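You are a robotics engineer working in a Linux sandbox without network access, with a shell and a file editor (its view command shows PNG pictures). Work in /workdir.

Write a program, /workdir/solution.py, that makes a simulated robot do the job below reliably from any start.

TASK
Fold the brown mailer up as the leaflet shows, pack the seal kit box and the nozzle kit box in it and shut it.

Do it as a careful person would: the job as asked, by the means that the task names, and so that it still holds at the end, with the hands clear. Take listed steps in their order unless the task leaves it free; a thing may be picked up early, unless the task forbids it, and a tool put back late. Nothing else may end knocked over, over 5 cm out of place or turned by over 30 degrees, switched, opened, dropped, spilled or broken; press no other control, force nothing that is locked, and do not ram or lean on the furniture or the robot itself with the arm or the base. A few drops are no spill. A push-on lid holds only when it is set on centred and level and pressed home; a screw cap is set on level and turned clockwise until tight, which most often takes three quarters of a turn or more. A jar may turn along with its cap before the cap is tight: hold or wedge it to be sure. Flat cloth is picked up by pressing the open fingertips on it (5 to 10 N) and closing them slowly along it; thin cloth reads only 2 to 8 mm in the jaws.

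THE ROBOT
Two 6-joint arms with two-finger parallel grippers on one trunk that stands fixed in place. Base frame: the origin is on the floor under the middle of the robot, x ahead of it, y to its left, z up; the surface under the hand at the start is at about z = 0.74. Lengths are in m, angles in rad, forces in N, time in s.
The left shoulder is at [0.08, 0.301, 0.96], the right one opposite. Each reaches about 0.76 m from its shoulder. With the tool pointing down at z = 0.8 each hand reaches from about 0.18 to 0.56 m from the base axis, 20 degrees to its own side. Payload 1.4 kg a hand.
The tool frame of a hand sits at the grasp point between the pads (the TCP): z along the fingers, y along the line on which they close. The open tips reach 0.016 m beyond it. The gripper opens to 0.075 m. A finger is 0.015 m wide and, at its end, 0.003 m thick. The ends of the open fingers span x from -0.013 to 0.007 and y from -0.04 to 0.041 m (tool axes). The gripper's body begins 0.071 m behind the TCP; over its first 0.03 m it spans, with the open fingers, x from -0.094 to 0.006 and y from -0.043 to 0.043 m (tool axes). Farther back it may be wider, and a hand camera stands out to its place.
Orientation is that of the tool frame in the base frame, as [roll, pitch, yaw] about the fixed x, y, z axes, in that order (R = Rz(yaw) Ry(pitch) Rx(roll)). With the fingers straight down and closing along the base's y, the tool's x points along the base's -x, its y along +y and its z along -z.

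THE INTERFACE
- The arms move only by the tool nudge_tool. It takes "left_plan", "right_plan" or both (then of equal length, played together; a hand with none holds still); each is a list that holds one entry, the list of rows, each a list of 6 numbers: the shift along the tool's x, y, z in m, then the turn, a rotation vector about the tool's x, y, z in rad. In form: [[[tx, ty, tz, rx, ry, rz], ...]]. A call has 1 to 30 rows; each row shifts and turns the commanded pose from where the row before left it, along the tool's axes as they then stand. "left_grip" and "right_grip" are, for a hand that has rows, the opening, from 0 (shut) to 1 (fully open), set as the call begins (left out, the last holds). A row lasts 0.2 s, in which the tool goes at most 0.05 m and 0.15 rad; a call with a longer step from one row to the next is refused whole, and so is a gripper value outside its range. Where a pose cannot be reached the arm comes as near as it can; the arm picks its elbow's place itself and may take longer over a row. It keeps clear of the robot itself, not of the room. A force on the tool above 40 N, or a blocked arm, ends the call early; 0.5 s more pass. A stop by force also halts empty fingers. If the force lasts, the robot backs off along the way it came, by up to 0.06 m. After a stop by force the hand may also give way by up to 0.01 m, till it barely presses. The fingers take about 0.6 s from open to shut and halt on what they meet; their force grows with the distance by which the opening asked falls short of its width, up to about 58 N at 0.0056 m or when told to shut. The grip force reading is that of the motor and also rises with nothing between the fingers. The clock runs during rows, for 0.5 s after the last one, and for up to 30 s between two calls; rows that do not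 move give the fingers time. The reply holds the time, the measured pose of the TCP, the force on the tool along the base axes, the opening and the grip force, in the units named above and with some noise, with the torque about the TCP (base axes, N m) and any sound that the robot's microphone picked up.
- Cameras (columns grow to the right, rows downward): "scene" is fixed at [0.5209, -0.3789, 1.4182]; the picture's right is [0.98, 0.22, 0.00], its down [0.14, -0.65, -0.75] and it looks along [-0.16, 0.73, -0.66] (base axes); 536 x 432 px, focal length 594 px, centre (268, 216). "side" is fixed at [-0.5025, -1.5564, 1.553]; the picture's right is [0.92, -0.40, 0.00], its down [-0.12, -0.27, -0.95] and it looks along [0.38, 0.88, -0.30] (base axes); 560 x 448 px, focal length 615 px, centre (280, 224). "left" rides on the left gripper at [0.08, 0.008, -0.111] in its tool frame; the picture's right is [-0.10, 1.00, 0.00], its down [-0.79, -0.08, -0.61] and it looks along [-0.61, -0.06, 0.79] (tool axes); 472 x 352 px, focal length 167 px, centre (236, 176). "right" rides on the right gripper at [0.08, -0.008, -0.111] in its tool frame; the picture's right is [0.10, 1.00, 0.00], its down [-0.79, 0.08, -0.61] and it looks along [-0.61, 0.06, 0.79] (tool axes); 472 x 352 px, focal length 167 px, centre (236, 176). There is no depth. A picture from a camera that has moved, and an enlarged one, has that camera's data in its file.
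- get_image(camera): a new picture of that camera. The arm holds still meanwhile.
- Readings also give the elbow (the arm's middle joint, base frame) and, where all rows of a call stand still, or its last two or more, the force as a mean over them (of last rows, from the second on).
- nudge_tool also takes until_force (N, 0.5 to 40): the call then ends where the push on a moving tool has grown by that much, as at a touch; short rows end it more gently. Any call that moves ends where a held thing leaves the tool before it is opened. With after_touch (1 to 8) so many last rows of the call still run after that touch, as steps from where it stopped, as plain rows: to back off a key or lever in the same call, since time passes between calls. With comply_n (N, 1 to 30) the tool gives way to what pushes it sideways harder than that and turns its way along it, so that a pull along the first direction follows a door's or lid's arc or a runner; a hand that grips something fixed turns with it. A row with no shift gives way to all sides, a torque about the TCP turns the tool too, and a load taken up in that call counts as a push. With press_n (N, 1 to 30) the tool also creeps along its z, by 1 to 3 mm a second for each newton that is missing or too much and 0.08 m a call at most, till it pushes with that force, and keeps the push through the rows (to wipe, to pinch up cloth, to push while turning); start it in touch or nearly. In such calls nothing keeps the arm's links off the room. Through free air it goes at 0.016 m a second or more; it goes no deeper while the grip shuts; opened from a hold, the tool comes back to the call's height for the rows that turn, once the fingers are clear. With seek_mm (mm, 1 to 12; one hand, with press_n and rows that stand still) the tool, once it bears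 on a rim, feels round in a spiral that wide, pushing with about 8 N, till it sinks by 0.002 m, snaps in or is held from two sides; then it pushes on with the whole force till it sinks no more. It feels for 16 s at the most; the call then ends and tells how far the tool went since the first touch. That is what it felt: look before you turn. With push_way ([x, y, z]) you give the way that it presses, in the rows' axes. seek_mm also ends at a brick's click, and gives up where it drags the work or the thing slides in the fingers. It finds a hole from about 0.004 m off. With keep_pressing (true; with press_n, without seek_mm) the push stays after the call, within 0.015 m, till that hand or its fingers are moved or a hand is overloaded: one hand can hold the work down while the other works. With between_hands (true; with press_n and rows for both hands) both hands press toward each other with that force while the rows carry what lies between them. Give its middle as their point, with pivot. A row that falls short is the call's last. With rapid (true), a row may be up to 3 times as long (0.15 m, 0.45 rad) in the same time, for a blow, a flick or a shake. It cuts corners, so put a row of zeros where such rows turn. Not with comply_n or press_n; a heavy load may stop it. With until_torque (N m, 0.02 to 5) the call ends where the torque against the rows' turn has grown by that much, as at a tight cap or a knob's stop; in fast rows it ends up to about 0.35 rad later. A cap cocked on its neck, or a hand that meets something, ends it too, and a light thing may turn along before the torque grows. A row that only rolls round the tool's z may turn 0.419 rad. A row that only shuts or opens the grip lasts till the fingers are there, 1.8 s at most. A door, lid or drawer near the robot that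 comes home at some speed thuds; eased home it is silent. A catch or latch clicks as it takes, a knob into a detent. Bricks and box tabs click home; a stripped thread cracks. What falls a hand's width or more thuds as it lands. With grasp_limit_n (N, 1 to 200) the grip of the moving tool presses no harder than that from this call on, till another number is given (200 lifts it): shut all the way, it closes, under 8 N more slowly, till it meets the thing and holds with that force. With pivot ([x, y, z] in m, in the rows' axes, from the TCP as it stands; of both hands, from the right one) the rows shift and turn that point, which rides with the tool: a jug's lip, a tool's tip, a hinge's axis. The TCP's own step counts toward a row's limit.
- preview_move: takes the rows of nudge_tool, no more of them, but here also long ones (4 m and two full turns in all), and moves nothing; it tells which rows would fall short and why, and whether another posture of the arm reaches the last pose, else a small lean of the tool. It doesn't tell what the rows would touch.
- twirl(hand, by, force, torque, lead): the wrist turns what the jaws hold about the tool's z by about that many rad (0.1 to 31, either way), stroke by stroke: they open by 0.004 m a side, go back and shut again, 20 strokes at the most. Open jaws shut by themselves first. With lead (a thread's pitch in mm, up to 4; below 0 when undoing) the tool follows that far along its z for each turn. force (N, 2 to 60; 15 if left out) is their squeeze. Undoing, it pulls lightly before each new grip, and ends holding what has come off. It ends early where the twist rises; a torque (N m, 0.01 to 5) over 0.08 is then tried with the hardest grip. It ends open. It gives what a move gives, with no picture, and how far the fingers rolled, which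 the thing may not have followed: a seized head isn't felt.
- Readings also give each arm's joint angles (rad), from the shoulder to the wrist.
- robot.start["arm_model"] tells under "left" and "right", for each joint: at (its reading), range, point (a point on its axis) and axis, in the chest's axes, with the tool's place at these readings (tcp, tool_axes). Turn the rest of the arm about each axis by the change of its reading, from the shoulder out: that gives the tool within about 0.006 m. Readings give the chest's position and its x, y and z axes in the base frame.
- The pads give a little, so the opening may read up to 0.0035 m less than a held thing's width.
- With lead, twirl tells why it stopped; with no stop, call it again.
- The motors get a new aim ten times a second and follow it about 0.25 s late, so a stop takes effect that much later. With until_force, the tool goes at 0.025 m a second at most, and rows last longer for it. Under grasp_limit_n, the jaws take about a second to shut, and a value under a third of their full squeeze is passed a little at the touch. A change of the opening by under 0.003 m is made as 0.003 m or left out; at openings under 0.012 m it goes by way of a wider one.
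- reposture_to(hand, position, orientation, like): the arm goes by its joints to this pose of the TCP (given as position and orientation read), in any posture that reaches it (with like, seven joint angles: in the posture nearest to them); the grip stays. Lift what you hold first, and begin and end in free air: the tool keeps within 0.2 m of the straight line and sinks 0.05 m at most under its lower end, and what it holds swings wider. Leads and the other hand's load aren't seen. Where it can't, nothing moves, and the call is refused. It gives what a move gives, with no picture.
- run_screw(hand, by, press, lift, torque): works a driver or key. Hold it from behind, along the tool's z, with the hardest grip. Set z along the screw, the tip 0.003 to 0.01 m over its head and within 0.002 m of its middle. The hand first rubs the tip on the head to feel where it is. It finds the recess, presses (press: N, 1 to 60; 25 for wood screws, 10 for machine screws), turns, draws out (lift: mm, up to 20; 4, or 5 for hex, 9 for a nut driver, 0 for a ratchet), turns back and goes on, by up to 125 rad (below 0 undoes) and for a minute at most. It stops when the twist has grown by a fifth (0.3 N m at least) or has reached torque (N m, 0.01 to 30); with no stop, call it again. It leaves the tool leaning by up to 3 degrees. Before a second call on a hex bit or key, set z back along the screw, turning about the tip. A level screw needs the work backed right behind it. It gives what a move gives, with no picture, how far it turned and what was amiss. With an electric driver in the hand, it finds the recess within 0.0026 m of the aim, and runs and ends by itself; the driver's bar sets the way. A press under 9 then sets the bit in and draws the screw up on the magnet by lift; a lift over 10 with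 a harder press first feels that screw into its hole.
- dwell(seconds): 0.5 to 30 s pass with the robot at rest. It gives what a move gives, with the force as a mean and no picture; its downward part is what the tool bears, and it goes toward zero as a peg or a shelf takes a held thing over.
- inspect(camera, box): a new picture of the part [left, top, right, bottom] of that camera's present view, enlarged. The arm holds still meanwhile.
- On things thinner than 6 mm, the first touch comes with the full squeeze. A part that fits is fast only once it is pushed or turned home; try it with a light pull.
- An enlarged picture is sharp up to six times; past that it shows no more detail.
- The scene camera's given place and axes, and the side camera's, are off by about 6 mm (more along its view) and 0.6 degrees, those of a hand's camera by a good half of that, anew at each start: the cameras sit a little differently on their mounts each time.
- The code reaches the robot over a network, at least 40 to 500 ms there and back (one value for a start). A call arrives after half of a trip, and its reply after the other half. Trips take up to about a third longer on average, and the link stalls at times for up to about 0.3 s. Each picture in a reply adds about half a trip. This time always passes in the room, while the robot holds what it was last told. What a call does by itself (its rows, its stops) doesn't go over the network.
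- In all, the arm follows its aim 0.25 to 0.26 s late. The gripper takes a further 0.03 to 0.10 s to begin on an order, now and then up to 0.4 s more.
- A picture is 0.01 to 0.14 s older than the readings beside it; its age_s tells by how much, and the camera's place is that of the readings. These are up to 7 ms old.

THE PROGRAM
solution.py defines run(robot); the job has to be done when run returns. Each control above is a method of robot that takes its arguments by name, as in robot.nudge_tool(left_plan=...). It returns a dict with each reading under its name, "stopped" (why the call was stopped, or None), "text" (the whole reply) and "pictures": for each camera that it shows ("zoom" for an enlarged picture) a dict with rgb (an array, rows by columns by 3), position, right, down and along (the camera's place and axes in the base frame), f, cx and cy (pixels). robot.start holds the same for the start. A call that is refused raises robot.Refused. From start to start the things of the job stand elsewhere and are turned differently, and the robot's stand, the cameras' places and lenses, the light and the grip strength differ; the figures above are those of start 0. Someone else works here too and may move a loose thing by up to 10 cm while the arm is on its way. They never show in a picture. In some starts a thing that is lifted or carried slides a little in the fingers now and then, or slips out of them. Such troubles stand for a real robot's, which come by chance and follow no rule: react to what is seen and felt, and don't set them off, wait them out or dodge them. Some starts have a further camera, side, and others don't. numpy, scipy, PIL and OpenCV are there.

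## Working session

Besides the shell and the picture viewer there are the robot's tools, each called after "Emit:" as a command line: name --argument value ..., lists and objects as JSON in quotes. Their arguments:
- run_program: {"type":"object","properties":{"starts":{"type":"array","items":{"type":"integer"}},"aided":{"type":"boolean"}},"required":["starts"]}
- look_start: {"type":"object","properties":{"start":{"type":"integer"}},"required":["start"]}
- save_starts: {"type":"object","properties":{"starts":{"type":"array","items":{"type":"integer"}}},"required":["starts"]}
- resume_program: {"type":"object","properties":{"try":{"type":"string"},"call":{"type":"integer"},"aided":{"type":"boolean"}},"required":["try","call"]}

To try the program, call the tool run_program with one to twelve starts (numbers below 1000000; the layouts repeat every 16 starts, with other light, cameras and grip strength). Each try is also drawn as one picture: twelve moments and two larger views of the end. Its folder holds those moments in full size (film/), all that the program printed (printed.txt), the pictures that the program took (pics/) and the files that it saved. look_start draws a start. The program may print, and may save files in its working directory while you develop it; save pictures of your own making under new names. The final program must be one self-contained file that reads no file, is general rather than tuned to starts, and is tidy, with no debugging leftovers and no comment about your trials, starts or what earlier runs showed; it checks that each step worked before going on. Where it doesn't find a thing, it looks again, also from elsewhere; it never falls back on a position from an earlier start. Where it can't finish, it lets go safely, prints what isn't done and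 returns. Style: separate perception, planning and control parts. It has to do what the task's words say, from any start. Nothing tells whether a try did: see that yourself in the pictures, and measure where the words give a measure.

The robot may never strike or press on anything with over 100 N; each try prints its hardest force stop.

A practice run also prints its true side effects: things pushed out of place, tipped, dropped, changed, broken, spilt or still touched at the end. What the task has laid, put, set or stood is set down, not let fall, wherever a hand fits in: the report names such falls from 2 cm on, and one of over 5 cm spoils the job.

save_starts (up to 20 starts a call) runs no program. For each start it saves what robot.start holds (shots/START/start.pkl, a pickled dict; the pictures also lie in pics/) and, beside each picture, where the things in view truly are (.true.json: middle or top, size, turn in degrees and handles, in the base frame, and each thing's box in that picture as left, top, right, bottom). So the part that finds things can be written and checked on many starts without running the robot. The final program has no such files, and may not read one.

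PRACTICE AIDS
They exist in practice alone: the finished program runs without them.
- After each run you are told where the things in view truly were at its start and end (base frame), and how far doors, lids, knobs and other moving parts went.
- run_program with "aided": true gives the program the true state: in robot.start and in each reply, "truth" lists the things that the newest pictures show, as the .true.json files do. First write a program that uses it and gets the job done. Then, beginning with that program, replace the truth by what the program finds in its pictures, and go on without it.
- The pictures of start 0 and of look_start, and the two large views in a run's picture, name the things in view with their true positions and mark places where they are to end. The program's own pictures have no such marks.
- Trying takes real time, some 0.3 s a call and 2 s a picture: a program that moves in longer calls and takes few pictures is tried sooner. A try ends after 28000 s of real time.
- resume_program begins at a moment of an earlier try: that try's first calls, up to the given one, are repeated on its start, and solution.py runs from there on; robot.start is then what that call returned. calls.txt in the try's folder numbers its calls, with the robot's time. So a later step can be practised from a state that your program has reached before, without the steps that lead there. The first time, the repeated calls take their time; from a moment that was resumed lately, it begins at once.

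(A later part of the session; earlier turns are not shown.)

View /workdir/w/all_scene.png

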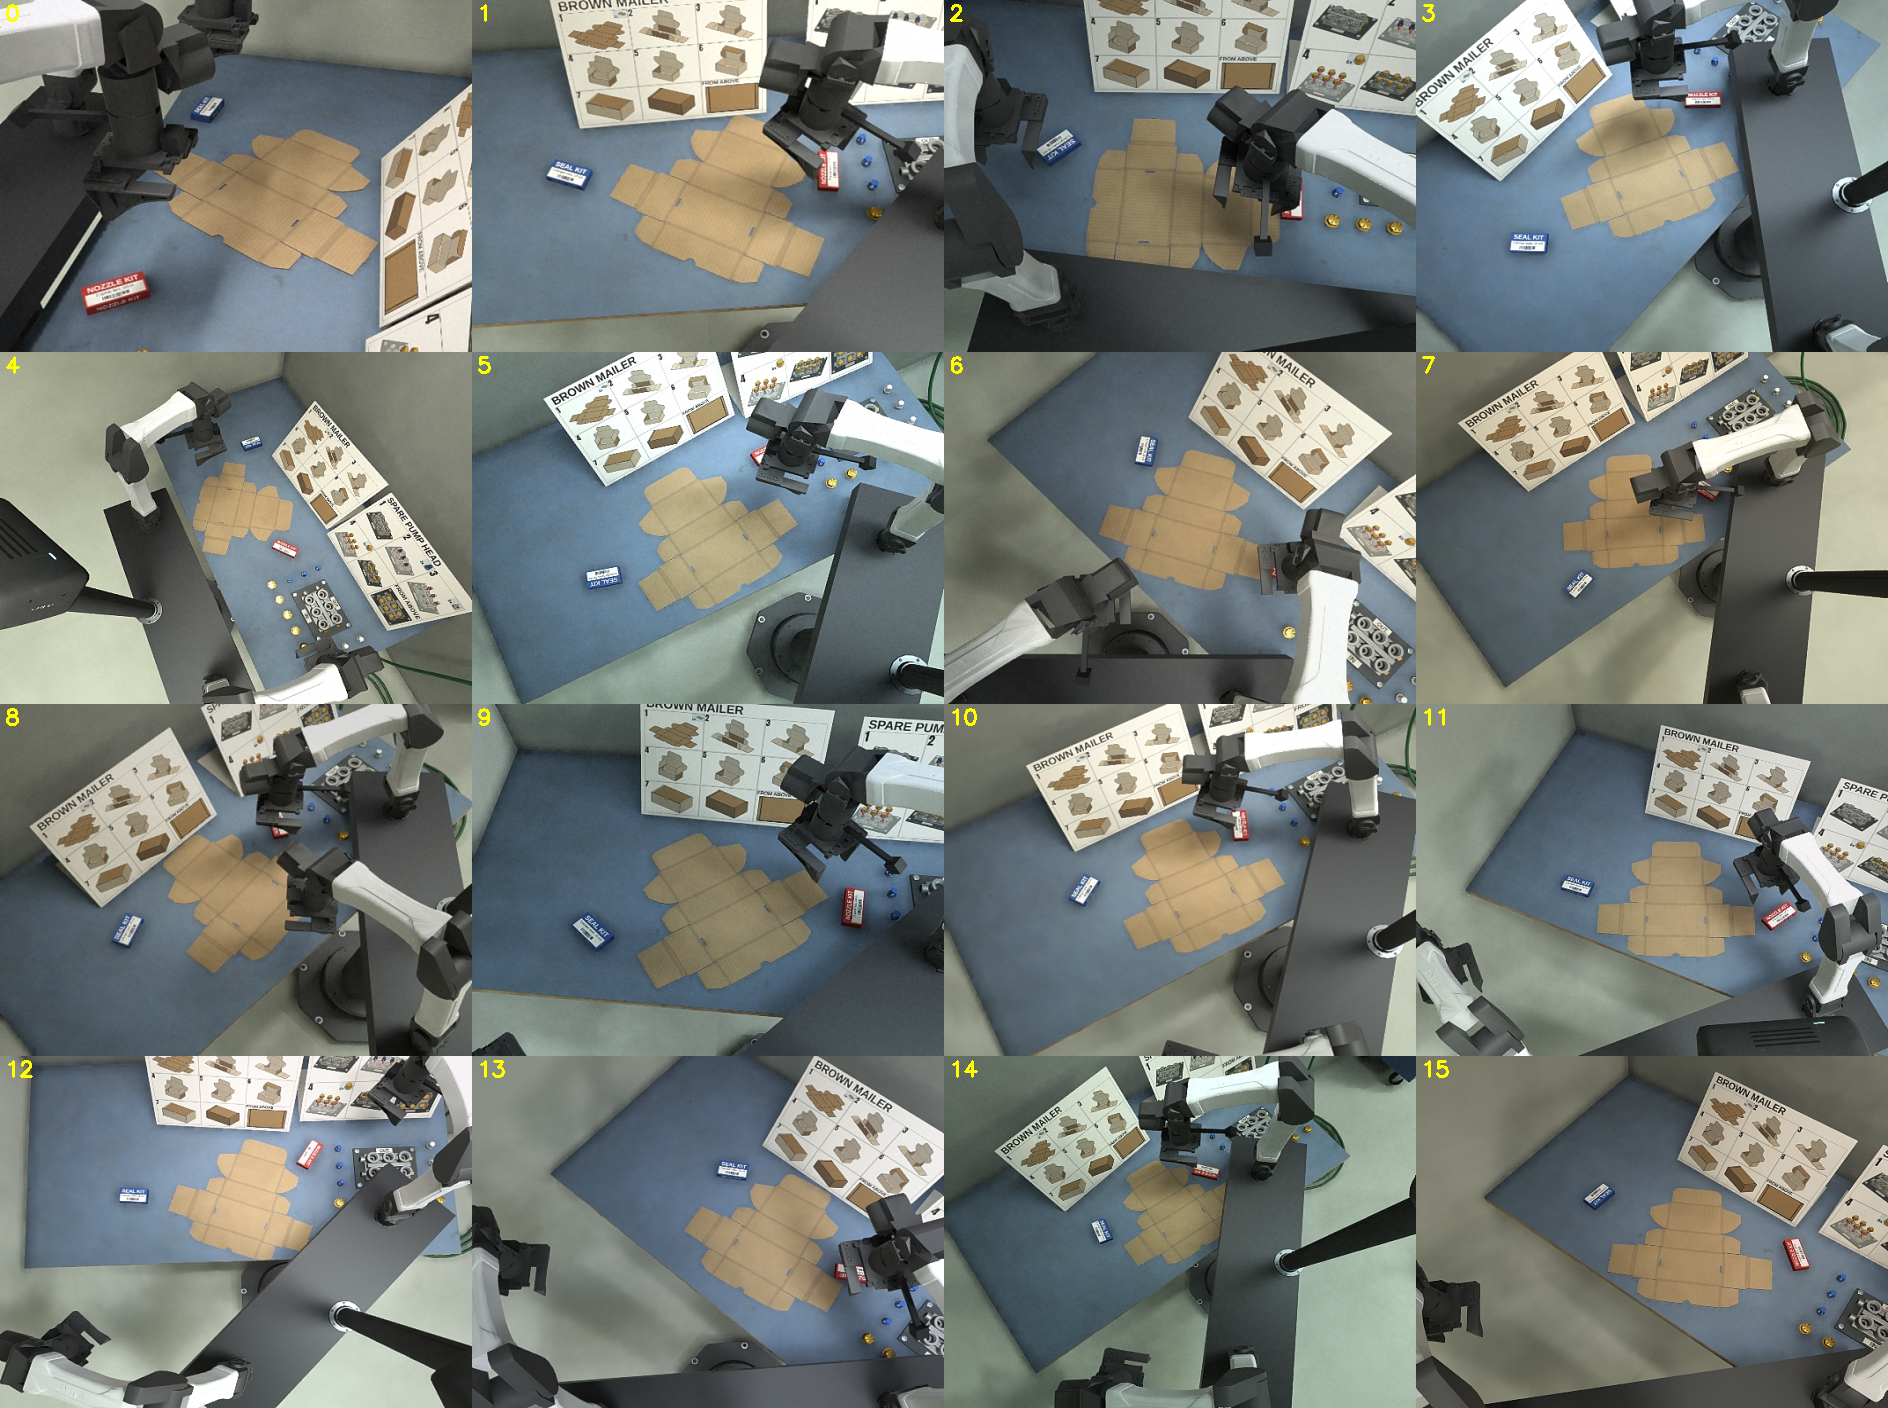

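View /workdir/w/all_side.png

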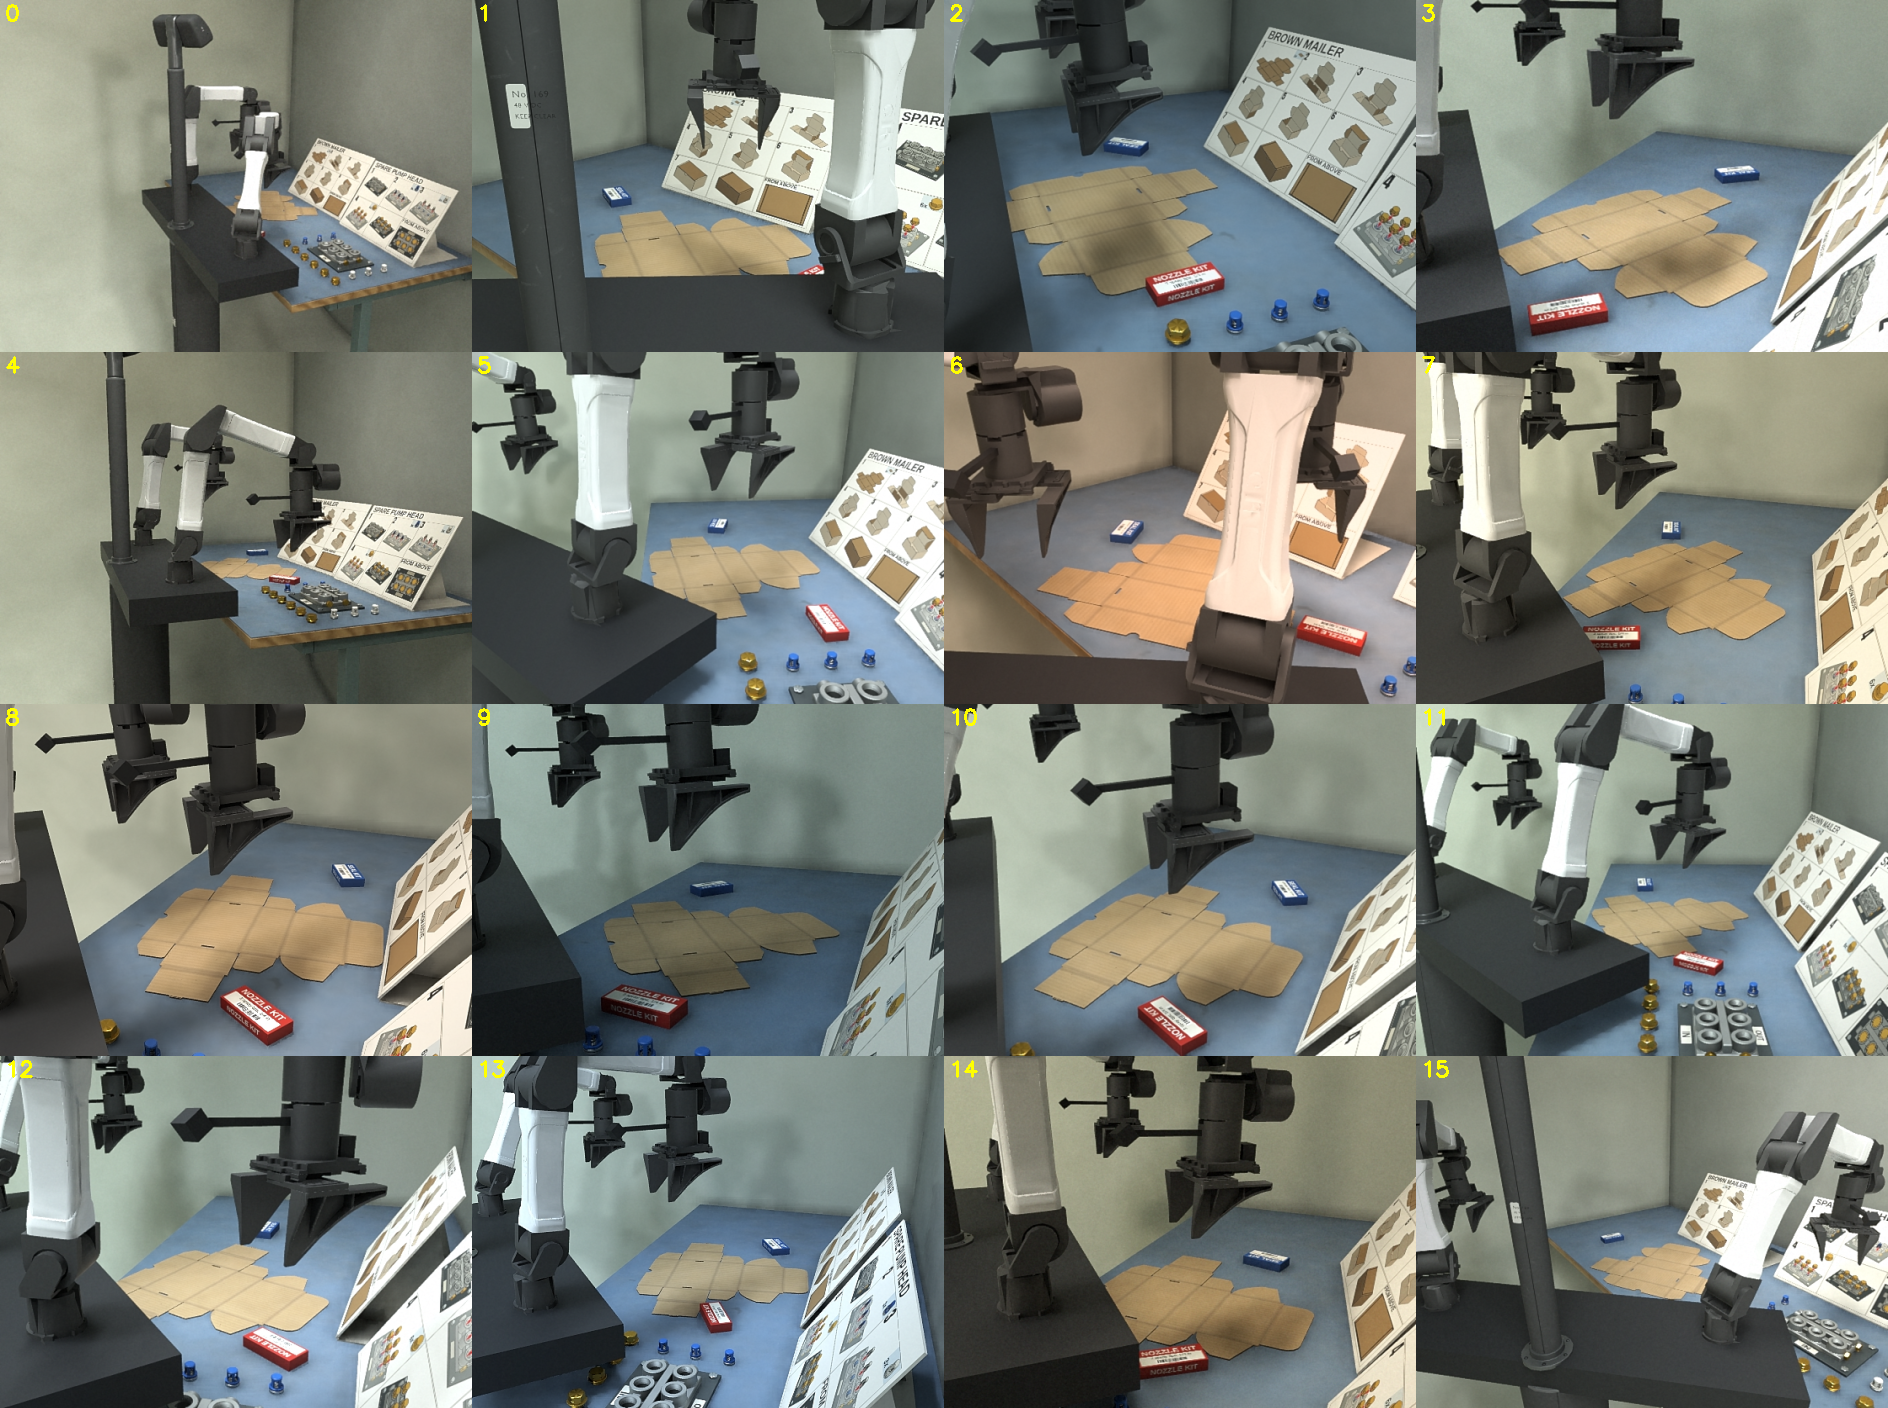

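View /workdir/w/all_left.png

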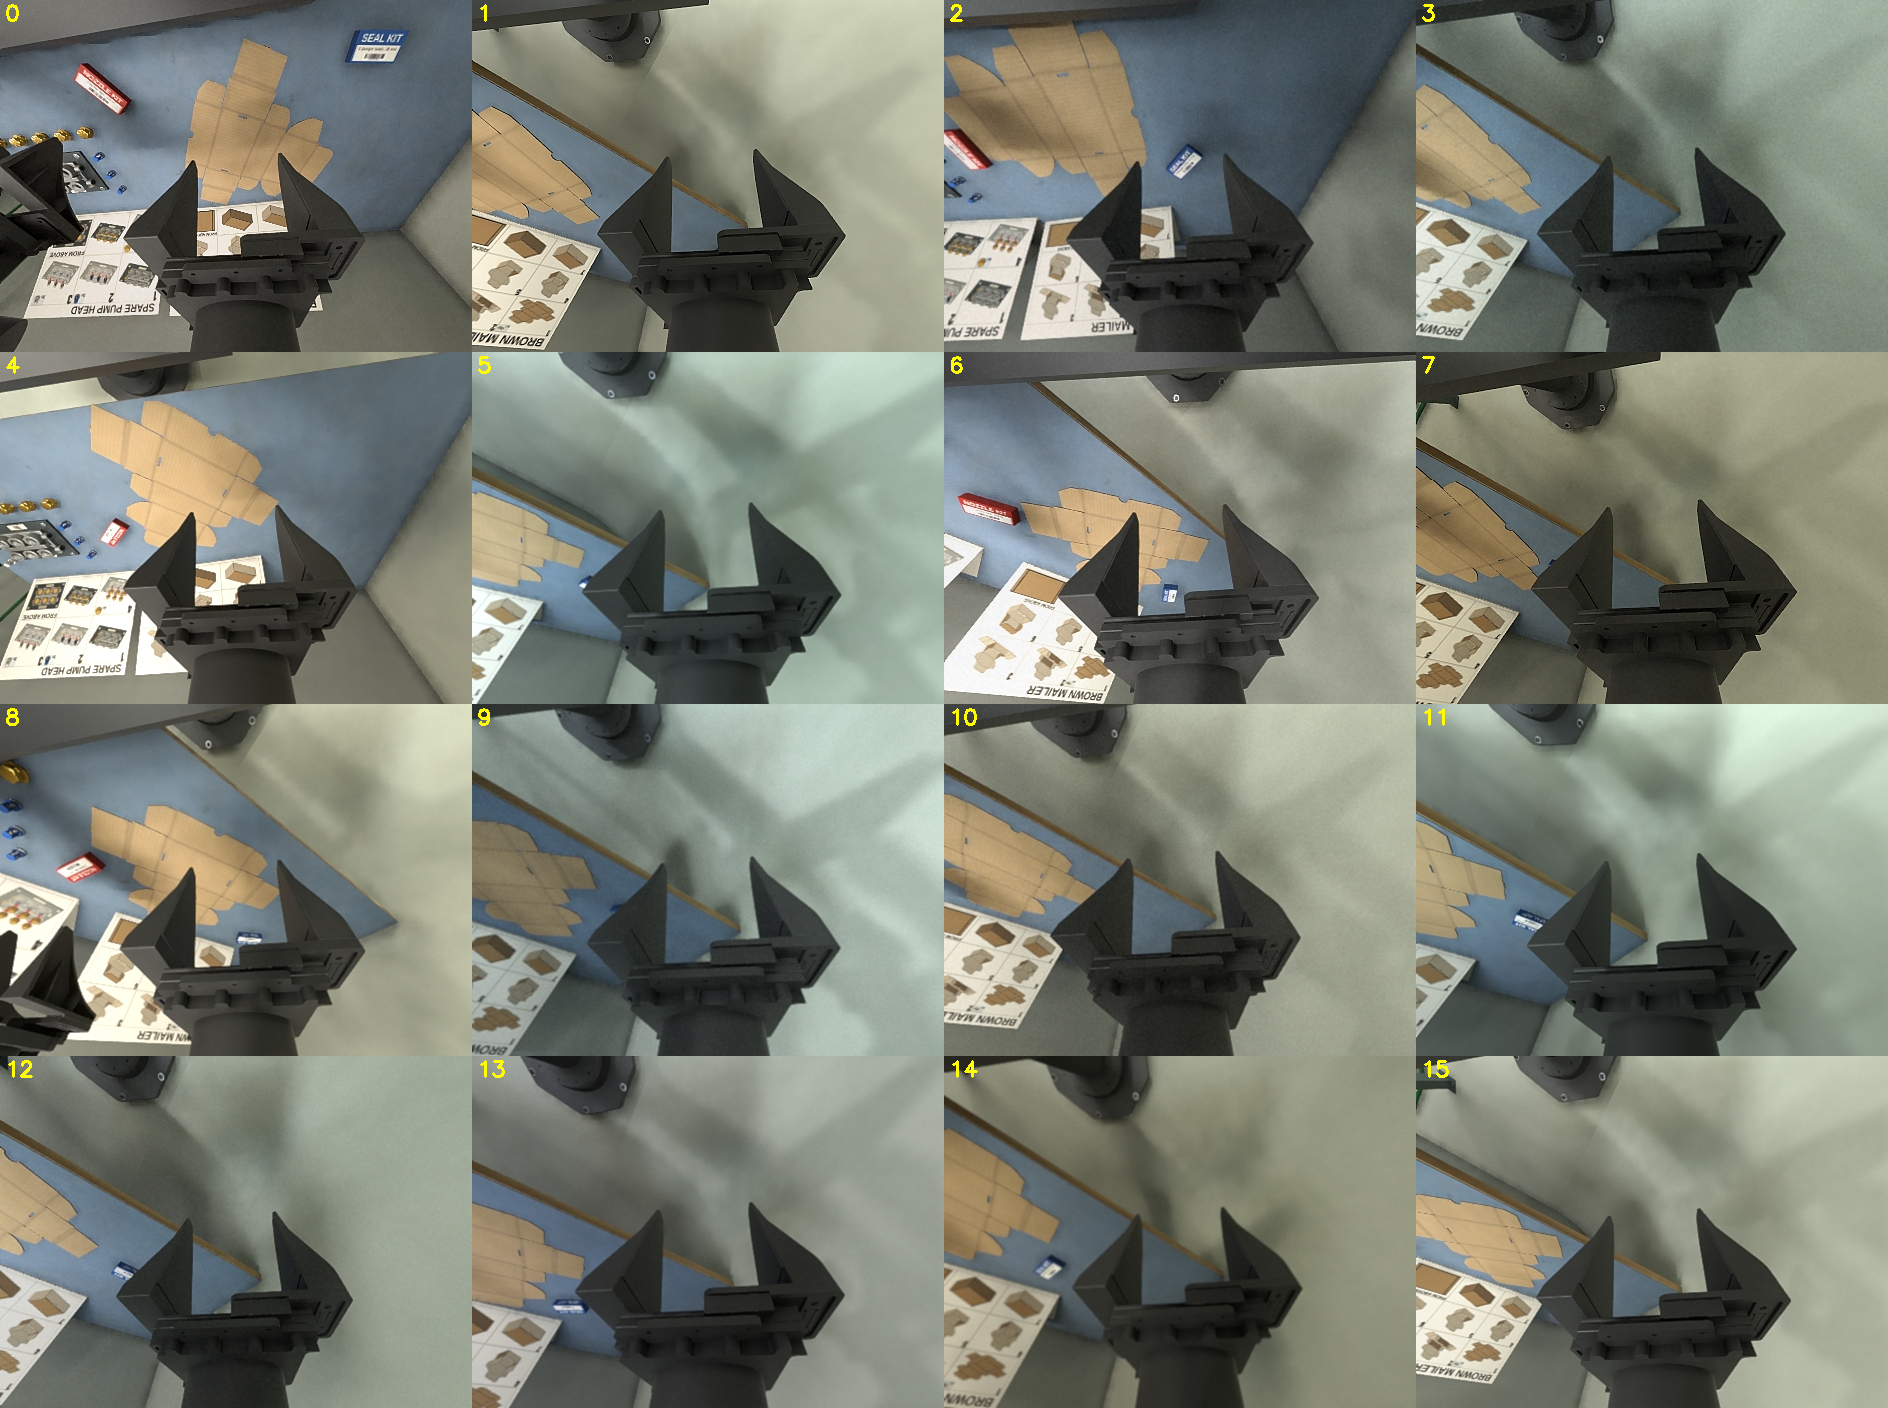

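```bash
cd /workdir; cat > w/truth.py <<'E'
import json,glob,pickle,numpy as np
def things(i):
    d={}
    for f in glob.glob(f'/workdir/shots/{i}/pics/*.true.json'):
        for t in json.load(open(f))['things']:
            n=t['name']
            if n in('port cap','inlet valve','outlet valve'): n=n+str(t.get('centre'))
            d[n]=t
    return d
if __name__=='__main__':
    for i in range(16):
        d=things(i)
        m=d['brown mailer'];s=d.get('seal kit box');n=d.get('nozzle kit box')
        print(i,'mailer',m['centre'],m['size'],m['yaw'],'inside',d['brown mailer inside']['size'],d['brown mailer inside']['top'],'| seal',s and (s['centre'],s['size'],s['yaw']),'| noz',n and (n['centre'],n['size'],n['yaw']))
    d=things(5)
    for k,v in d.items(): print(v)
E
python3 w/truth.py
```

```text
0 mailer [0.406, 0.284, 0.741] [0.176, 0.103, 0.003] -25.0 inside [0.132, 0.076] [0.408, 0.288, 0.743] | seal ([0.231, 0.576, 0.75], [0.085, 0.048, 0.02], 82.0) | noz ([0.239, 0.028, 0.75], [0.095, 0.042, 0.02], 35.0)
1 mailer [0.417, -0.062, 0.741] [0.176, 0.103, 0.003] -164.0 inside [0.132, 0.076] [0.419, -0.066, 0.743] | seal ([0.714, 0.062, 0.75], [0.085, 0.048, 0.02], -158.0) | noz ([0.309, -0.303, 0.75], [0.095, 0.042, 0.02], -53.0)
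2 mailer [0.31, 0.203, 0.741] [0.176, 0.103, 0.003] -176.0 inside [0.132, 0.076] [0.31, 0.199, 0.743] | seal ([0.425, 0.413, 0.75], [0.085, 0.048, 0.02], 139.0) | noz ([0.364, -0.089, 0.75], [0.095, 0.042, 0.02], 3.0)
3 mailer [0.388, -0.091, 0.741] [0.176, 0.103, 0.003] -163.0 inside [0.132, 0.076] [0.389, -0.095, 0.743] | seal ([0.685, 0.045, 0.75], [0.085, 0.048, 0.02], 174.0) | noz ([0.235, -0.327, 0.75], [0.095, 0.042, 0.02], 177.0)
4 mailer [0.352, 0.315, 0.741] [0.176, 0.103, 0.003] -125.0 inside [0.132, 0.076] [0.355, 0.312, 0.743] | seal ([0.584, 0.561, 0.75], [0.085, 0.048, 0.02], 178.0) | noz ([0.484, 0.04, 0.75], [0.095, 0.042, 0.02], -52.0)
5 mailer [0.436, -0.169, 0.741] [0.176, 0.103, 0.003] -129.0 inside [0.132, 0.076] [0.439, -0.172, 0.743] | seal ([0.695, -0.013, 0.75], [0.085, 0.048, 0.02], 29.0) | noz ([0.397, -0.498, 0.75], [0.095, 0.042, 0.02], -132.0)
6 mailer [0.46, -0.192, 0.741] [0.176, 0.103, 0.003] -107.0 inside [0.132, 0.076] [0.464, -0.193, 0.743] | seal ([0.728, -0.091, 0.75], [0.085, 0.048, 0.02], 170.0) | noz ([0.366, -0.459, 0.75], [0.095, 0.042, 0.02], 64.0)
7 mailer [0.437, -0.087, 0.741] [0.176, 0.103, 0.003] -167.0 inside [0.132, 0.076] [0.438, -0.091, 0.743] | seal ([0.572, 0.108, 0.75], [0.085, 0.048, 0.02], -121.0) | noz ([0.241, -0.266, 0.75], [0.095, 0.042, 0.02], -27.0)
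8 mailer [0.412, -0.061, 0.741] [0.176, 0.103, 0.003] -128.0 inside [0.132, 0.076] [0.415, -0.063, 0.743] | seal ([0.732, 0.028, 0.75], [0.085, 0.048, 0.02], -110.0) | noz ([0.356, -0.317, 0.75], [0.095, 0.042, 0.02], -75.0)
9 mailer [0.389, -0.088, 0.741] [0.176, 0.103, 0.003] -99.0 inside [0.132, 0.076] [0.393, -0.089, 0.743] | seal ([0.572, 0.161, 0.75], [0.085, 0.048, 0.02], -174.0) | noz ([0.255, -0.316, 0.75], [0.095, 0.042, 0.02], -52.0)
10 mailer [0.394, -0.023, 0.741] [0.176, 0.103, 0.003] -138.0 inside [0.132, 0.076] [0.397, -0.026, 0.743] | seal ([0.716, 0.03, 0.75], [0.085, 0.048, 0.02], -102.0) | noz ([0.362, -0.282, 0.75], [0.095, 0.042, 0.02], 109.0)
11 mailer [0.449, -0.105, 0.741] [0.176, 0.103, 0.003] -113.0 inside [0.132, 0.076] [0.452, -0.107, 0.743] | seal ([0.654, 0.118, 0.75], [0.085, 0.048, 0.02], -130.0) | noz ([0.352, -0.377, 0.75], [0.095, 0.042, 0.02], -75.0)
12 mailer [0.365, -0.034, 0.741] [0.176, 0.103, 0.003] -156.0 inside [0.132, 0.076] [0.367, -0.038, 0.743] | seal ([0.655, 0.134, 0.75], [0.085, 0.048, 0.02], -140.0) | noz ([0.353, -0.342, 0.75], [0.095, 0.042, 0.02], 102.0)
13 mailer [0.456, -0.078, 0.741] [0.176, 0.103, 0.003] -127.0 inside [0.132, 0.076] [0.459, -0.08, 0.743] | seal ([0.73, -0.025, 0.75], [0.085, 0.048, 0.02], -105.0) | noz ([0.389, -0.31, 0.75], [0.095, 0.042, 0.02], 76.0)
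14 mailer [0.284, -0.12, 0.741] [0.176, 0.103, 0.003] -137.0 inside [0.132, 0.076] [0.286, -0.123, 0.743] | seal ([0.557, -0.045, 0.75], [0.085, 0.048, 0.02], 123.0) | noz ([0.236, -0.332, 0.75], [0.095, 0.042, 0.02], -7.0)
15 mailer [0.471, -0.102, 0.741] [0.176, 0.103, 0.003] -106.0 inside [0.132, 0.076] [0.475, -0.103, 0.743] | seal ([0.745, 0.119, 0.75], [0.085, 0.048, 0.02], 130.0) | noz ([0.462, -0.394, 0.75], [0.095, 0.042, 0.02], 1.0)
{'name': 'brown mailer', 'centre': [0.436, -0.169, 0.741], 'size': [0.176, 0.103, 0.003], 'yaw': -129.0, 'tilt': 0, 'foot_top_z': [0.74, 0.743], 'box': [0, 157, 54, 200]}
{'name': 'seal kit box', 'centre': [0.695, -0.013, 0.75], 'size': [0.085, 0.048, 0.02], 'yaw': 29.0, 'tilt': 0, 'foot_top_z': [0.74, 0.76], 'box': [106, 223, 120, 236]}
{'name': 'brown mailer inside', 'top': [0.439, -0.172, 0.743], 'size': [0.132, 0.076], 'yaw': -129.0}
{'name': 'nozzle kit box', 'centre': [0.397, -0.498, 0.75], 'size': [0.095, 0.042, 0.02], 'yaw': -132.0, 'tilt': 0, 'foot_top_z': [0.74, 0.76]}
{'name': 'brown mailer right inner wall', 'centre': [0.318, -0.317, 0.741], 'handles': [[0.304, -0.335, 0.741]], 'moves': 'turns', 'axis': [-0.78, 0.62, 0.0], 'pivot': [0.337, -0.293, 0.741], 'now': -0.0, 'shut_open': [90.0, 0.0]}
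{'name': 'brown mailer right wall top', 'centre': [0.339, -0.29, 0.741], 'moves': 'turns', 'axis': [-0.78, 0.62, 0.0], 'pivot': [0.342, -0.287, 0.741], 'now': -0.0, 'shut_open': [90.0, 0.0]}
{'name': 'brown mailer right outer wall', 'centre': [0.361, -0.263, 0.741], 'moves': 'turns', 'axis': [-0.78, 0.62, 0.0], 'pivot': [0.381, -0.238, 0.741], 'now': -0.0, 'shut_open': [90.0, 0.0]}
{'name': 'brown mailer right back ear', 'centre': [0.433, -0.304, 0.741], 'handles': [[0.419, -0.315, 0.741]], 'moves': 'turns', 'axis': [-0.78, 0.62, 0.0], 'pivot': [0.449, -0.288, 0.741], 'now': 0.0, 'shut_open': [90.0, 0.0]}
{'name': 'port cap', 'centre': [0.211, -0.456, 0.751], 'size': [0.03, 0.03, 0.022], 'yaw': -135.0, 'tilt': 0, 'foot_top_z': [0.74, 0.762]}
{'name': 'brown mailer right front ear', 'centre': [0.305, -0.202, 0.741], 'handles': [[0.298, -0.218, 0.741]], 'moves': 'turns', 'axis': [-0.78, 0.62, 0.0], 'pivot': [0.318, -0.183, 0.741], 'now': -0.0, 'shut_open': [90.0, 0.0]}
{'name': 'inlet valve', 'centre': [0.252, -0.511, 0.753], 'size': [0.02, 0.02, 0.026], 'yaw': -135.0, 'tilt': 0, 'foot_top_z': [0.74, 0.766]}
{'name': 'brown mailer right lid wing', 'centre': [0.502, -0.35, 0.741], 'handles': [[0.495, -0.374, 0.741]], 'moves': 'turns', 'axis': [-0.78, 0.62, 0.0], 'pivot': [0.515, -0.331, 0.741], 'now': 0.0, 'shut_open': [90.0, 0.0]}
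{'name': 'inlet valve', 'centre': [0.295, -0.554, 0.753], 'size': [0.02, 0.02, 0.026], 'yaw': -110.0, 'tilt': 0, 'foot_top_z': [0.74, 0.766]}
{'name': 'port cap', 'centre': [0.168, -0.5, 0.751], 'size': [0.03, 0.03, 0.022], 'yaw': -135.0, 'tilt': 0, 'foot_top_z': [0.74, 0.762]}
{'name': 'brown mailer back wall', 'centre': [0.501, -0.221, 0.741], 'moves': 'turns', 'axis': [-0.62, -0.78, 0.0], 'pivot': [0.476, -0.201, 0.741], 'now': -0.0, 'shut_open': [90.0, 0.0], 'box': [0, 184, 52, 212]}
{'name': 'brown mailer front wall', 'centre': [0.372, -0.117, 0.741], 'moves': 'turns', 'axis': [0.62, 0.78, 0.0], 'pivot': [0.396, -0.137, 0.741], 'now': 0.0, 'shut_open': [90.0, 0.0], 'box': [0, 139, 53, 176]}
```

```bash
cd /workdir; cat > solution.py <<'E'
import numpy as np
from PIL import Image
def run(robot):
    print([k for k in dir(robot) if not k.startswith('__')])
    print(robot.start.get('truth'))
    r=robot.inspect(camera='scene',box=[190,0,420,140])
    print(r['text'])
    Image.fromarray(r['pictures']['zoom']['rgb']).save('z0.png')
    print({k:v for k,v in r['pictures']['zoom'].items() if k!='rgb'}, r['pictures']['zoom']['rgb'].shape)
    for i,b in enumerate([[195,15,280,75],[260,15,345,75],[325,20,410,80],[190,55,275,115],[260,55,345,115],[325,55,410,115],[185,90,270,150],[255,90,340,150],[320,90,405,150],[180,120,420,370]]):
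        r=robot.inspect(camera='scene',box=b)
        Image.fromarray(r['pictures']['zoom']['rgb']).save(f'z{i+1}.png')
    print(r['text'])
E
```

```text
(no output)
```

Emit:
run_program --starts '[9]' --aided true

```text
start 9: the program ran to its end; ended at 3 s after 11 calls; force stops 0; side effects: none; picture: runs/002_start9/film.png
truly, at the start (base frame, m): brown mailer middle [0.389, -0.088, 0.741], turned -99.0 degrees; seal kit box middle [0.572, 0.161, 0.75], turned -174.0 degrees; brown mailer inside top [0.393, -0.089, 0.743], turned -99.0 degrees; nozzle kit box middle [0.255, -0.316, 0.75], turned -52.0 degrees; brown mailer right wall top middle [0.365, -0.241, 0.741], turned to -0.0 degrees (shut 90.0, open 0.0); brown mailer right inner wall middle [0.36, -0.275, 0.741], turned to -0.0 degrees (shut 90.0, open 0.0); brown mailer right front ear middle [0.292, -0.182, 0.741], turned to -0.0 degrees (shut 90.0, open 0.0); brown mailer right outer wall middle [0.371, -0.207, 0.741], turned to -0.0 degrees (shut 90.0, open 0.0); brown mailer right back ear middle [0.453, -0.207, 0.741], turned to 0.0 degrees (shut 90.0, open 0.0); brown mailer front wall middle [0.308, -0.075, 0.741], turned to 0.0 degrees (shut 90.0, open 0.0); inlet valve middle [0.182, -0.37, 0.753], turned -135.0 degrees; inlet valve middle [0.224, -0.412, 0.753], turned -110.0 degrees; brown mailer back wall middle [0.471, -0.101, 0.741], turned to -0.0 degrees (shut 90.0, open 0.0); inlet valve middle [0.267, -0.455, 0.753], turned -85.0 degrees; brown mailer right lid wing middle [0.536, -0.213, 0.741], turned to 0.0 degrees (shut 90.0, open 0.0); brown mailer left front ear middle [0.325, 0.031, 0.741], turned to -0.0 degrees (shut 90.0, open 0.0)
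truly, at the end (base frame, m): brown mailer middle [0.389, -0.088, 0.741], turned -99.0 degrees; seal kit box middle [0.572, 0.161, 0.75], turned -174.0 degrees; brown mailer inside top [0.393, -0.089, 0.743], turned -99.0 degrees; nozzle kit box middle [0.255, -0.316, 0.75], turned -52.0 degrees; brown mailer right wall top middle [0.365, -0.241, 0.741], turned to -0.0 degrees (shut 90.0, open 0.0); brown mailer right inner wall middle [0.36, -0.275, 0.741], turned to -0.0 degrees (shut 90.0, open 0.0); brown mailer right front ear middle [0.292, -0.182, 0.741], turned to -0.0 degrees (shut 90.0, open 0.0); brown mailer right outer wall middle [0.371, -0.207, 0.741], turned to -0.0 degrees (shut 90.0, open 0.0); brown mailer right back ear middle [0.453, -0.207, 0.741], turned to 0.0 degrees (shut 90.0, open 0.0); brown mailer front wall middle [0.308, -0.075, 0.741], turned to 0.0 degrees (shut 90.0, open 0.0); inlet valve middle [0.182, -0.37, 0.753], turned -135.0 degrees; inlet valve middle [0.224, -0.412, 0.753], turned -110.0 degrees; brown mailer back wall middle [0.471, -0.101, 0.741], turned to -0.0 degrees (shut 90.0, open 0.0); inlet valve middle [0.267, -0.455, 0.753], turned -85.0 degrees; brown mailer right lid wing middle [0.536, -0.213, 0.741], turned to 0.0 degrees (shut 90.0, open 0.0); brown mailer left front ear middle [0.325, 0.031, 0.741], turned to -0.0 degrees (shut 90.0, open 0.0)
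truly, parts that move: brown mailer right wall top turns from 90 (shut) to 0 (open) degrees: -0 at the start, -0 to -0 on the way, -0 at the end; brown mailer right inner wall turns from 90 (shut) to 0 (open) degrees: -0 at the start, -0 to -0 on the way, -0 at the end; brown mailer right front ear turns from 90 (shut) to 0 (open) degrees: -0 at the start, -0 to -0 on the way, -0 at the end; brown mailer right outer wall turns from 90 (shut) to 0 (open) degrees: -0 at the start, -0 to -0 on the way, -0 at the end; brown mailer right back ear turns from 90 (shut) to 0 (open) degrees: 0 at the start, 0 to 0 on the way, 0 at the end; brown mailer front wall turns from 90 (shut) to 0 (open) degrees: 0 at the start, 0 to 0 on the way, 0 at the end; brown mailer back wall turns from 90 (shut) to 0 (open) degrees: -0 at the start, -0 to -0 on the way, -0 at the end; brown mailer right lid wing turns from 90 (shut) to 0 (open) degrees: 0 at the start, 0 to 0 on the way, 0 at the end
n': [90.0, 0.0]}, {'name': 'brown mailer right inner wall', 'centre': [0.36, -0.275, 0.741], 'handles': [[0.356, -0.298, 0.741]], 'moves': 'turns', 'axis': [-0.99, 0.16, 0.0], 'pivot': [0.365, -0.244, 0.741], 'now': -0.0, 'shut_open': [90.0, 0.0]}, {'name': 'brown mailer right front ear', 'centre': [0.292, -0.182, 0.741], 'handles': [[0.293, -0.199, 0.741]], 'moves': 'turns', 'axis': [-0.99, 0.16, 0.0], 'pivot': [0.293, -0.159, 0.741], 'now': -0.0, 'shut_open': [90.0, 0.0]}, {'name': 'brown mailer right outer wall', 'centre': [0.371, -0.207, 0.741], 'moves': 'turns', 'axis': [-0.99, 0.16, 0.0], 'pivot': [0.376, -0.175, 0.741], 'now': -0.0, 'shut_open': [90.0, 0.0]}, {'name': 'brown mailer right back ear', 'centre': [0.453, -0.207, 0.741], 'handles': [[0.447, -0.223, 0.741]], 'moves': 'turns', 'axis':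 [-0.99, 0.16, 0.0], 'pivot': [0.459, -0.185, 0.741], 'now': 0.0, 'shut_open': [90.0, 0.0]}, {'name': 'brown mailer front wall', 'centre': [0.308, -0.075, 0.741], 'moves': 'turns', 'axis': [0.16, 0.99, 0.0], 'pivot': [0.338, -0.08, 0.741], 'now': 0.0, 'shut_open': [90.0, 0.0]}, {'name': 'inlet valve', 'centre': [0.182, -0.37, 0.753], 'size': [0.02, 0.02, 0.026], 'yaw': -135.0, 'tilt': 0, 'foot_top_z': [0.74, 0.766]}, {'name': 'inlet valve', 'centre': [0.224, -0.412, 0.753], 'size': [0.02, 0.02, 0.026], 'yaw': -110.0, 'tilt': 0, 'foot_top_z': [0.74, 0.766]}, {'name': 'brown mailer back wall', 'centre': [0.471, -0.101, 0.741], 'moves': 'turns', 'axis': [-0.16, -0.99, 0.0], 'pivot': [0.44, -0.096, 0.741], 'now': -0.0, 'shut_open': [90.0, 0.0]}, {'name': 'inlet valve', 'centre': [0.267, -0.455, 0.753], 'size': [0.02, 0.02, 0.026], 'yaw': -85.0, 'tilt': 0, 'foot_top_z': [0.74, 0.766]}, {'name': 'brown mailer right lid wing', 'centre': [0.536, -0.213, 0.741], 'handles': [[0.542, -0.237, 0.741]], 'moves': 'turns', 'axis': [-0.99, 0.16, 0.0], 'pivot': [0.538, -0.19, 0.741], 'now': 0.0, 'shut_open': [90.0, 0.0]}, {'name': 'brown mailer left front ear', 'centre': [0.325, 0.031, 0.741], 'handles': [[0.332, 0.047, 0.741]], 'moves': 'turns', 'axis': [0.99, -0.16, 0.0], 'pivot': [0.32, 0.009, 0.741], 'now': -0.0, 'shut_open': [90.0, 0.0]}]
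2.33 times; it has an f, cx and cy of its own
{'position': array([0.1045, 0.2253, 1.7305]), 'right': array([-0.6403, -0.7682,  0.    ]), 'down': array([-0.6794,  0.5663, -0.4666]), 'along': array([ 0.3584, -0.2987, -0.8845]), 'f': 1279.4, 'cx': 181.8, 'cy': 503.4, 'age_s': 0.064} (432, 536, 3)
1.73 times; it has an f, cx and cy of its own
```

```bash
cd /workdir; ls -R runs | head -80; cat runs/002_start9/calls.txt; head -c 1200 runs/002_start9/printed.txt
```

```text
runs:
002_start9

runs/002_start9:
calls.txt
film
film.png
pics
printed.txt
solution.py
z0.png
z1.png
z10.png
z2.png
z3.png
z4.png
z5.png
z6.png
z7.png
z8.png
z9.png

runs/002_start9/film:
00_0s.png
01_0s.png
02_0s.png
03_0s.png
04_0s.png
05_0s.png
06_3s.png
07_3s.png
08_3s.png
09_3s.png
10_3s.png
11_3s.png

runs/002_start9/pics:
000_left.json
000_left.png
000_right.json
000_right.png
000_scene.json
000_scene.png
000_side.json
000_side.png
001_zoom.json
001_zoom.png
002_zoom.json
002_zoom.png
003_zoom.json
003_zoom.png
004_zoom.json
004_zoom.png
005_zoom.json
005_zoom.png
006_zoom.json
006_zoom.png
007_zoom.json
007_zoom.png
008_zoom.json
008_zoom.png
009_zoom.json
009_zoom.png
010_zoom.json
010_zoom.png
011_zoom.json
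011_zoom.png
1 0.1 s inspect
2 0.4 s inspect
3 0.7 s inspect
4 0.9 s inspect
5 1.2 s inspect
6 1.5 s inspect
7 1.8 s inspect
8 2.0 s inspect
9 2.3 s inspect
10 2.6 s inspect
11 2.9 s inspect
['Refused', '_answer', '_n', 'start']
[{'name': 'brown mailer', 'centre': [0.389, -0.088, 0.741], 'size': [0.176, 0.103, 0.003], 'yaw': -99.0, 'tilt': 0, 'foot_top_z': [0.74, 0.743]}, {'name': 'seal kit box', 'centre': [0.572, 0.161, 0.75], 'size': [0.085, 0.048, 0.02], 'yaw': -174.0, 'tilt': 0, 'foot_top_z': [0.74, 0.76]}, {'name': 'brown mailer inside', 'top': [0.393, -0.089, 0.743], 'size': [0.132, 0.076], 'yaw': -99.0}, {'name': 'nozzle kit box', 'centre': [0.255, -0.316, 0.75], 'size': [0.095, 0.042, 0.02], 'yaw': -52.0, 'tilt': 0, 'foot_top_z': [0.74, 0.76]}, {'name': 'brown mailer right wall top', 'centre': [0.365, -0.241, 0.741], 'moves': 'turns', 'axis': [-0.99, 0.16, 0.0], 'pivot': [0.366, -0.238, 0.741], 'now': -0.0, 'shut_open': [90.0, 0.0]}, {'name': 'brown mailer right inner wall', 'centre': [0.36, -0.275, 0.741], 'handles': [[0.356, -0.298, 0.741]], 'moves': 'turns', 'axis': [-0.99, 0.16, 0.0], 'pivot': [0.365, -0.244, 0.741], 'now': -0.0, 'shut_open': [90.0, 0.0]}, {'name': 'brown mailer right front ear', 'centre': [0.292, -0.182, 0.741], 'handles': [[0.293, -0.199, 0.741]], 'moves': 'turns', 'axis': [-0.99, 0.16, 0.0], 'pivot': [0.293, -0.159, 0.741], 'now': -0.0, 
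```

View /workdir/runs/002_start9/film.png

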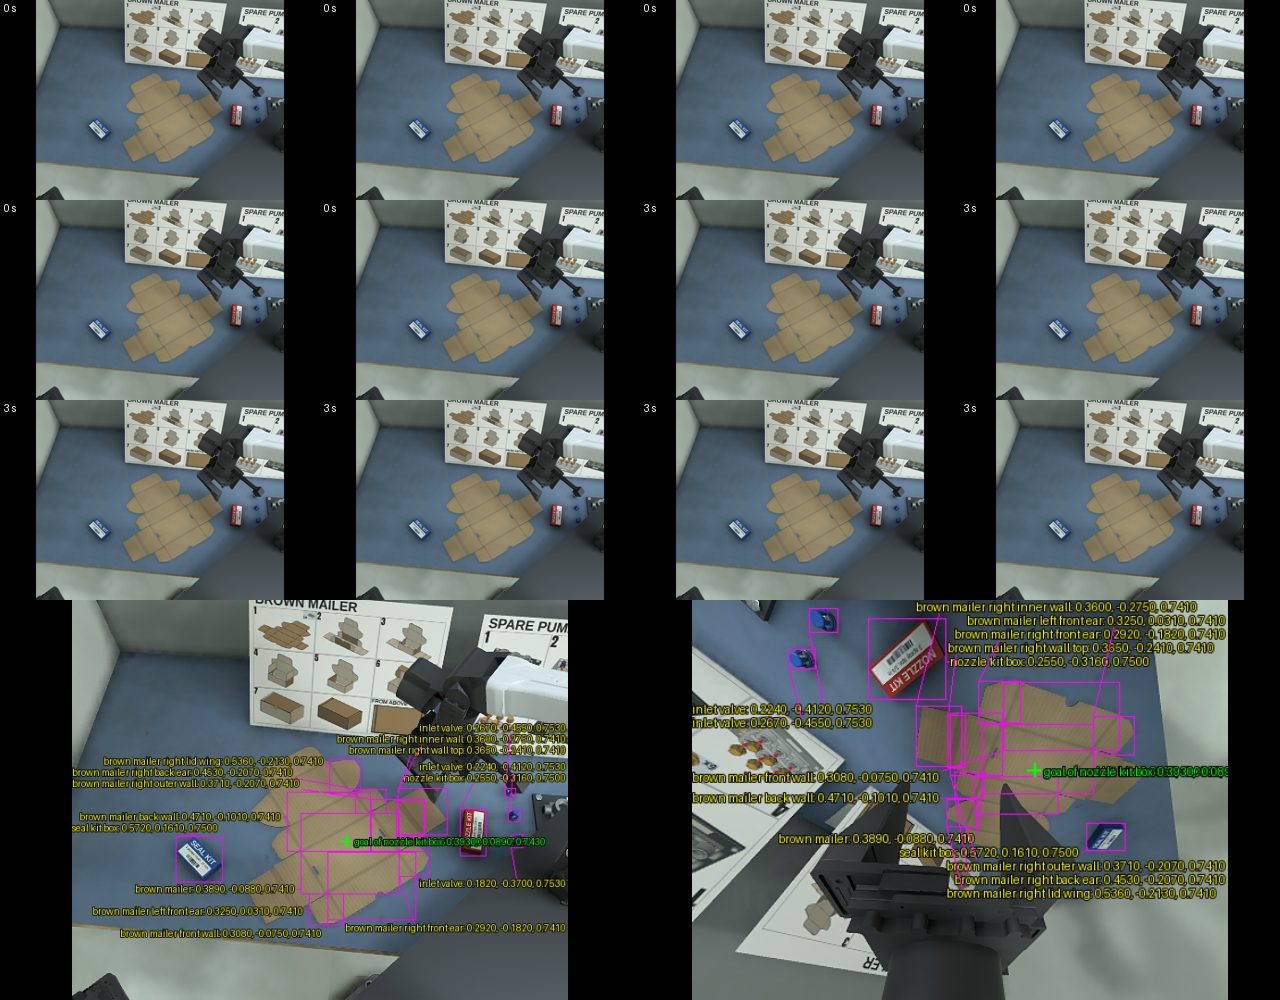

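```bash
cd /workdir; python3 -c "
import numpy as np
from PIL import Image
ims=[np.array(Image.open(f'runs/002_start9/z{i}.png').resize((536,432))) for i in range(1,10)]
Image.fromarray(np.vstack([np.hstack(ims[r*3:r*3+3]) for r in range(3)])).save('w/leaf.png')
"
```

```text
(no output)
```

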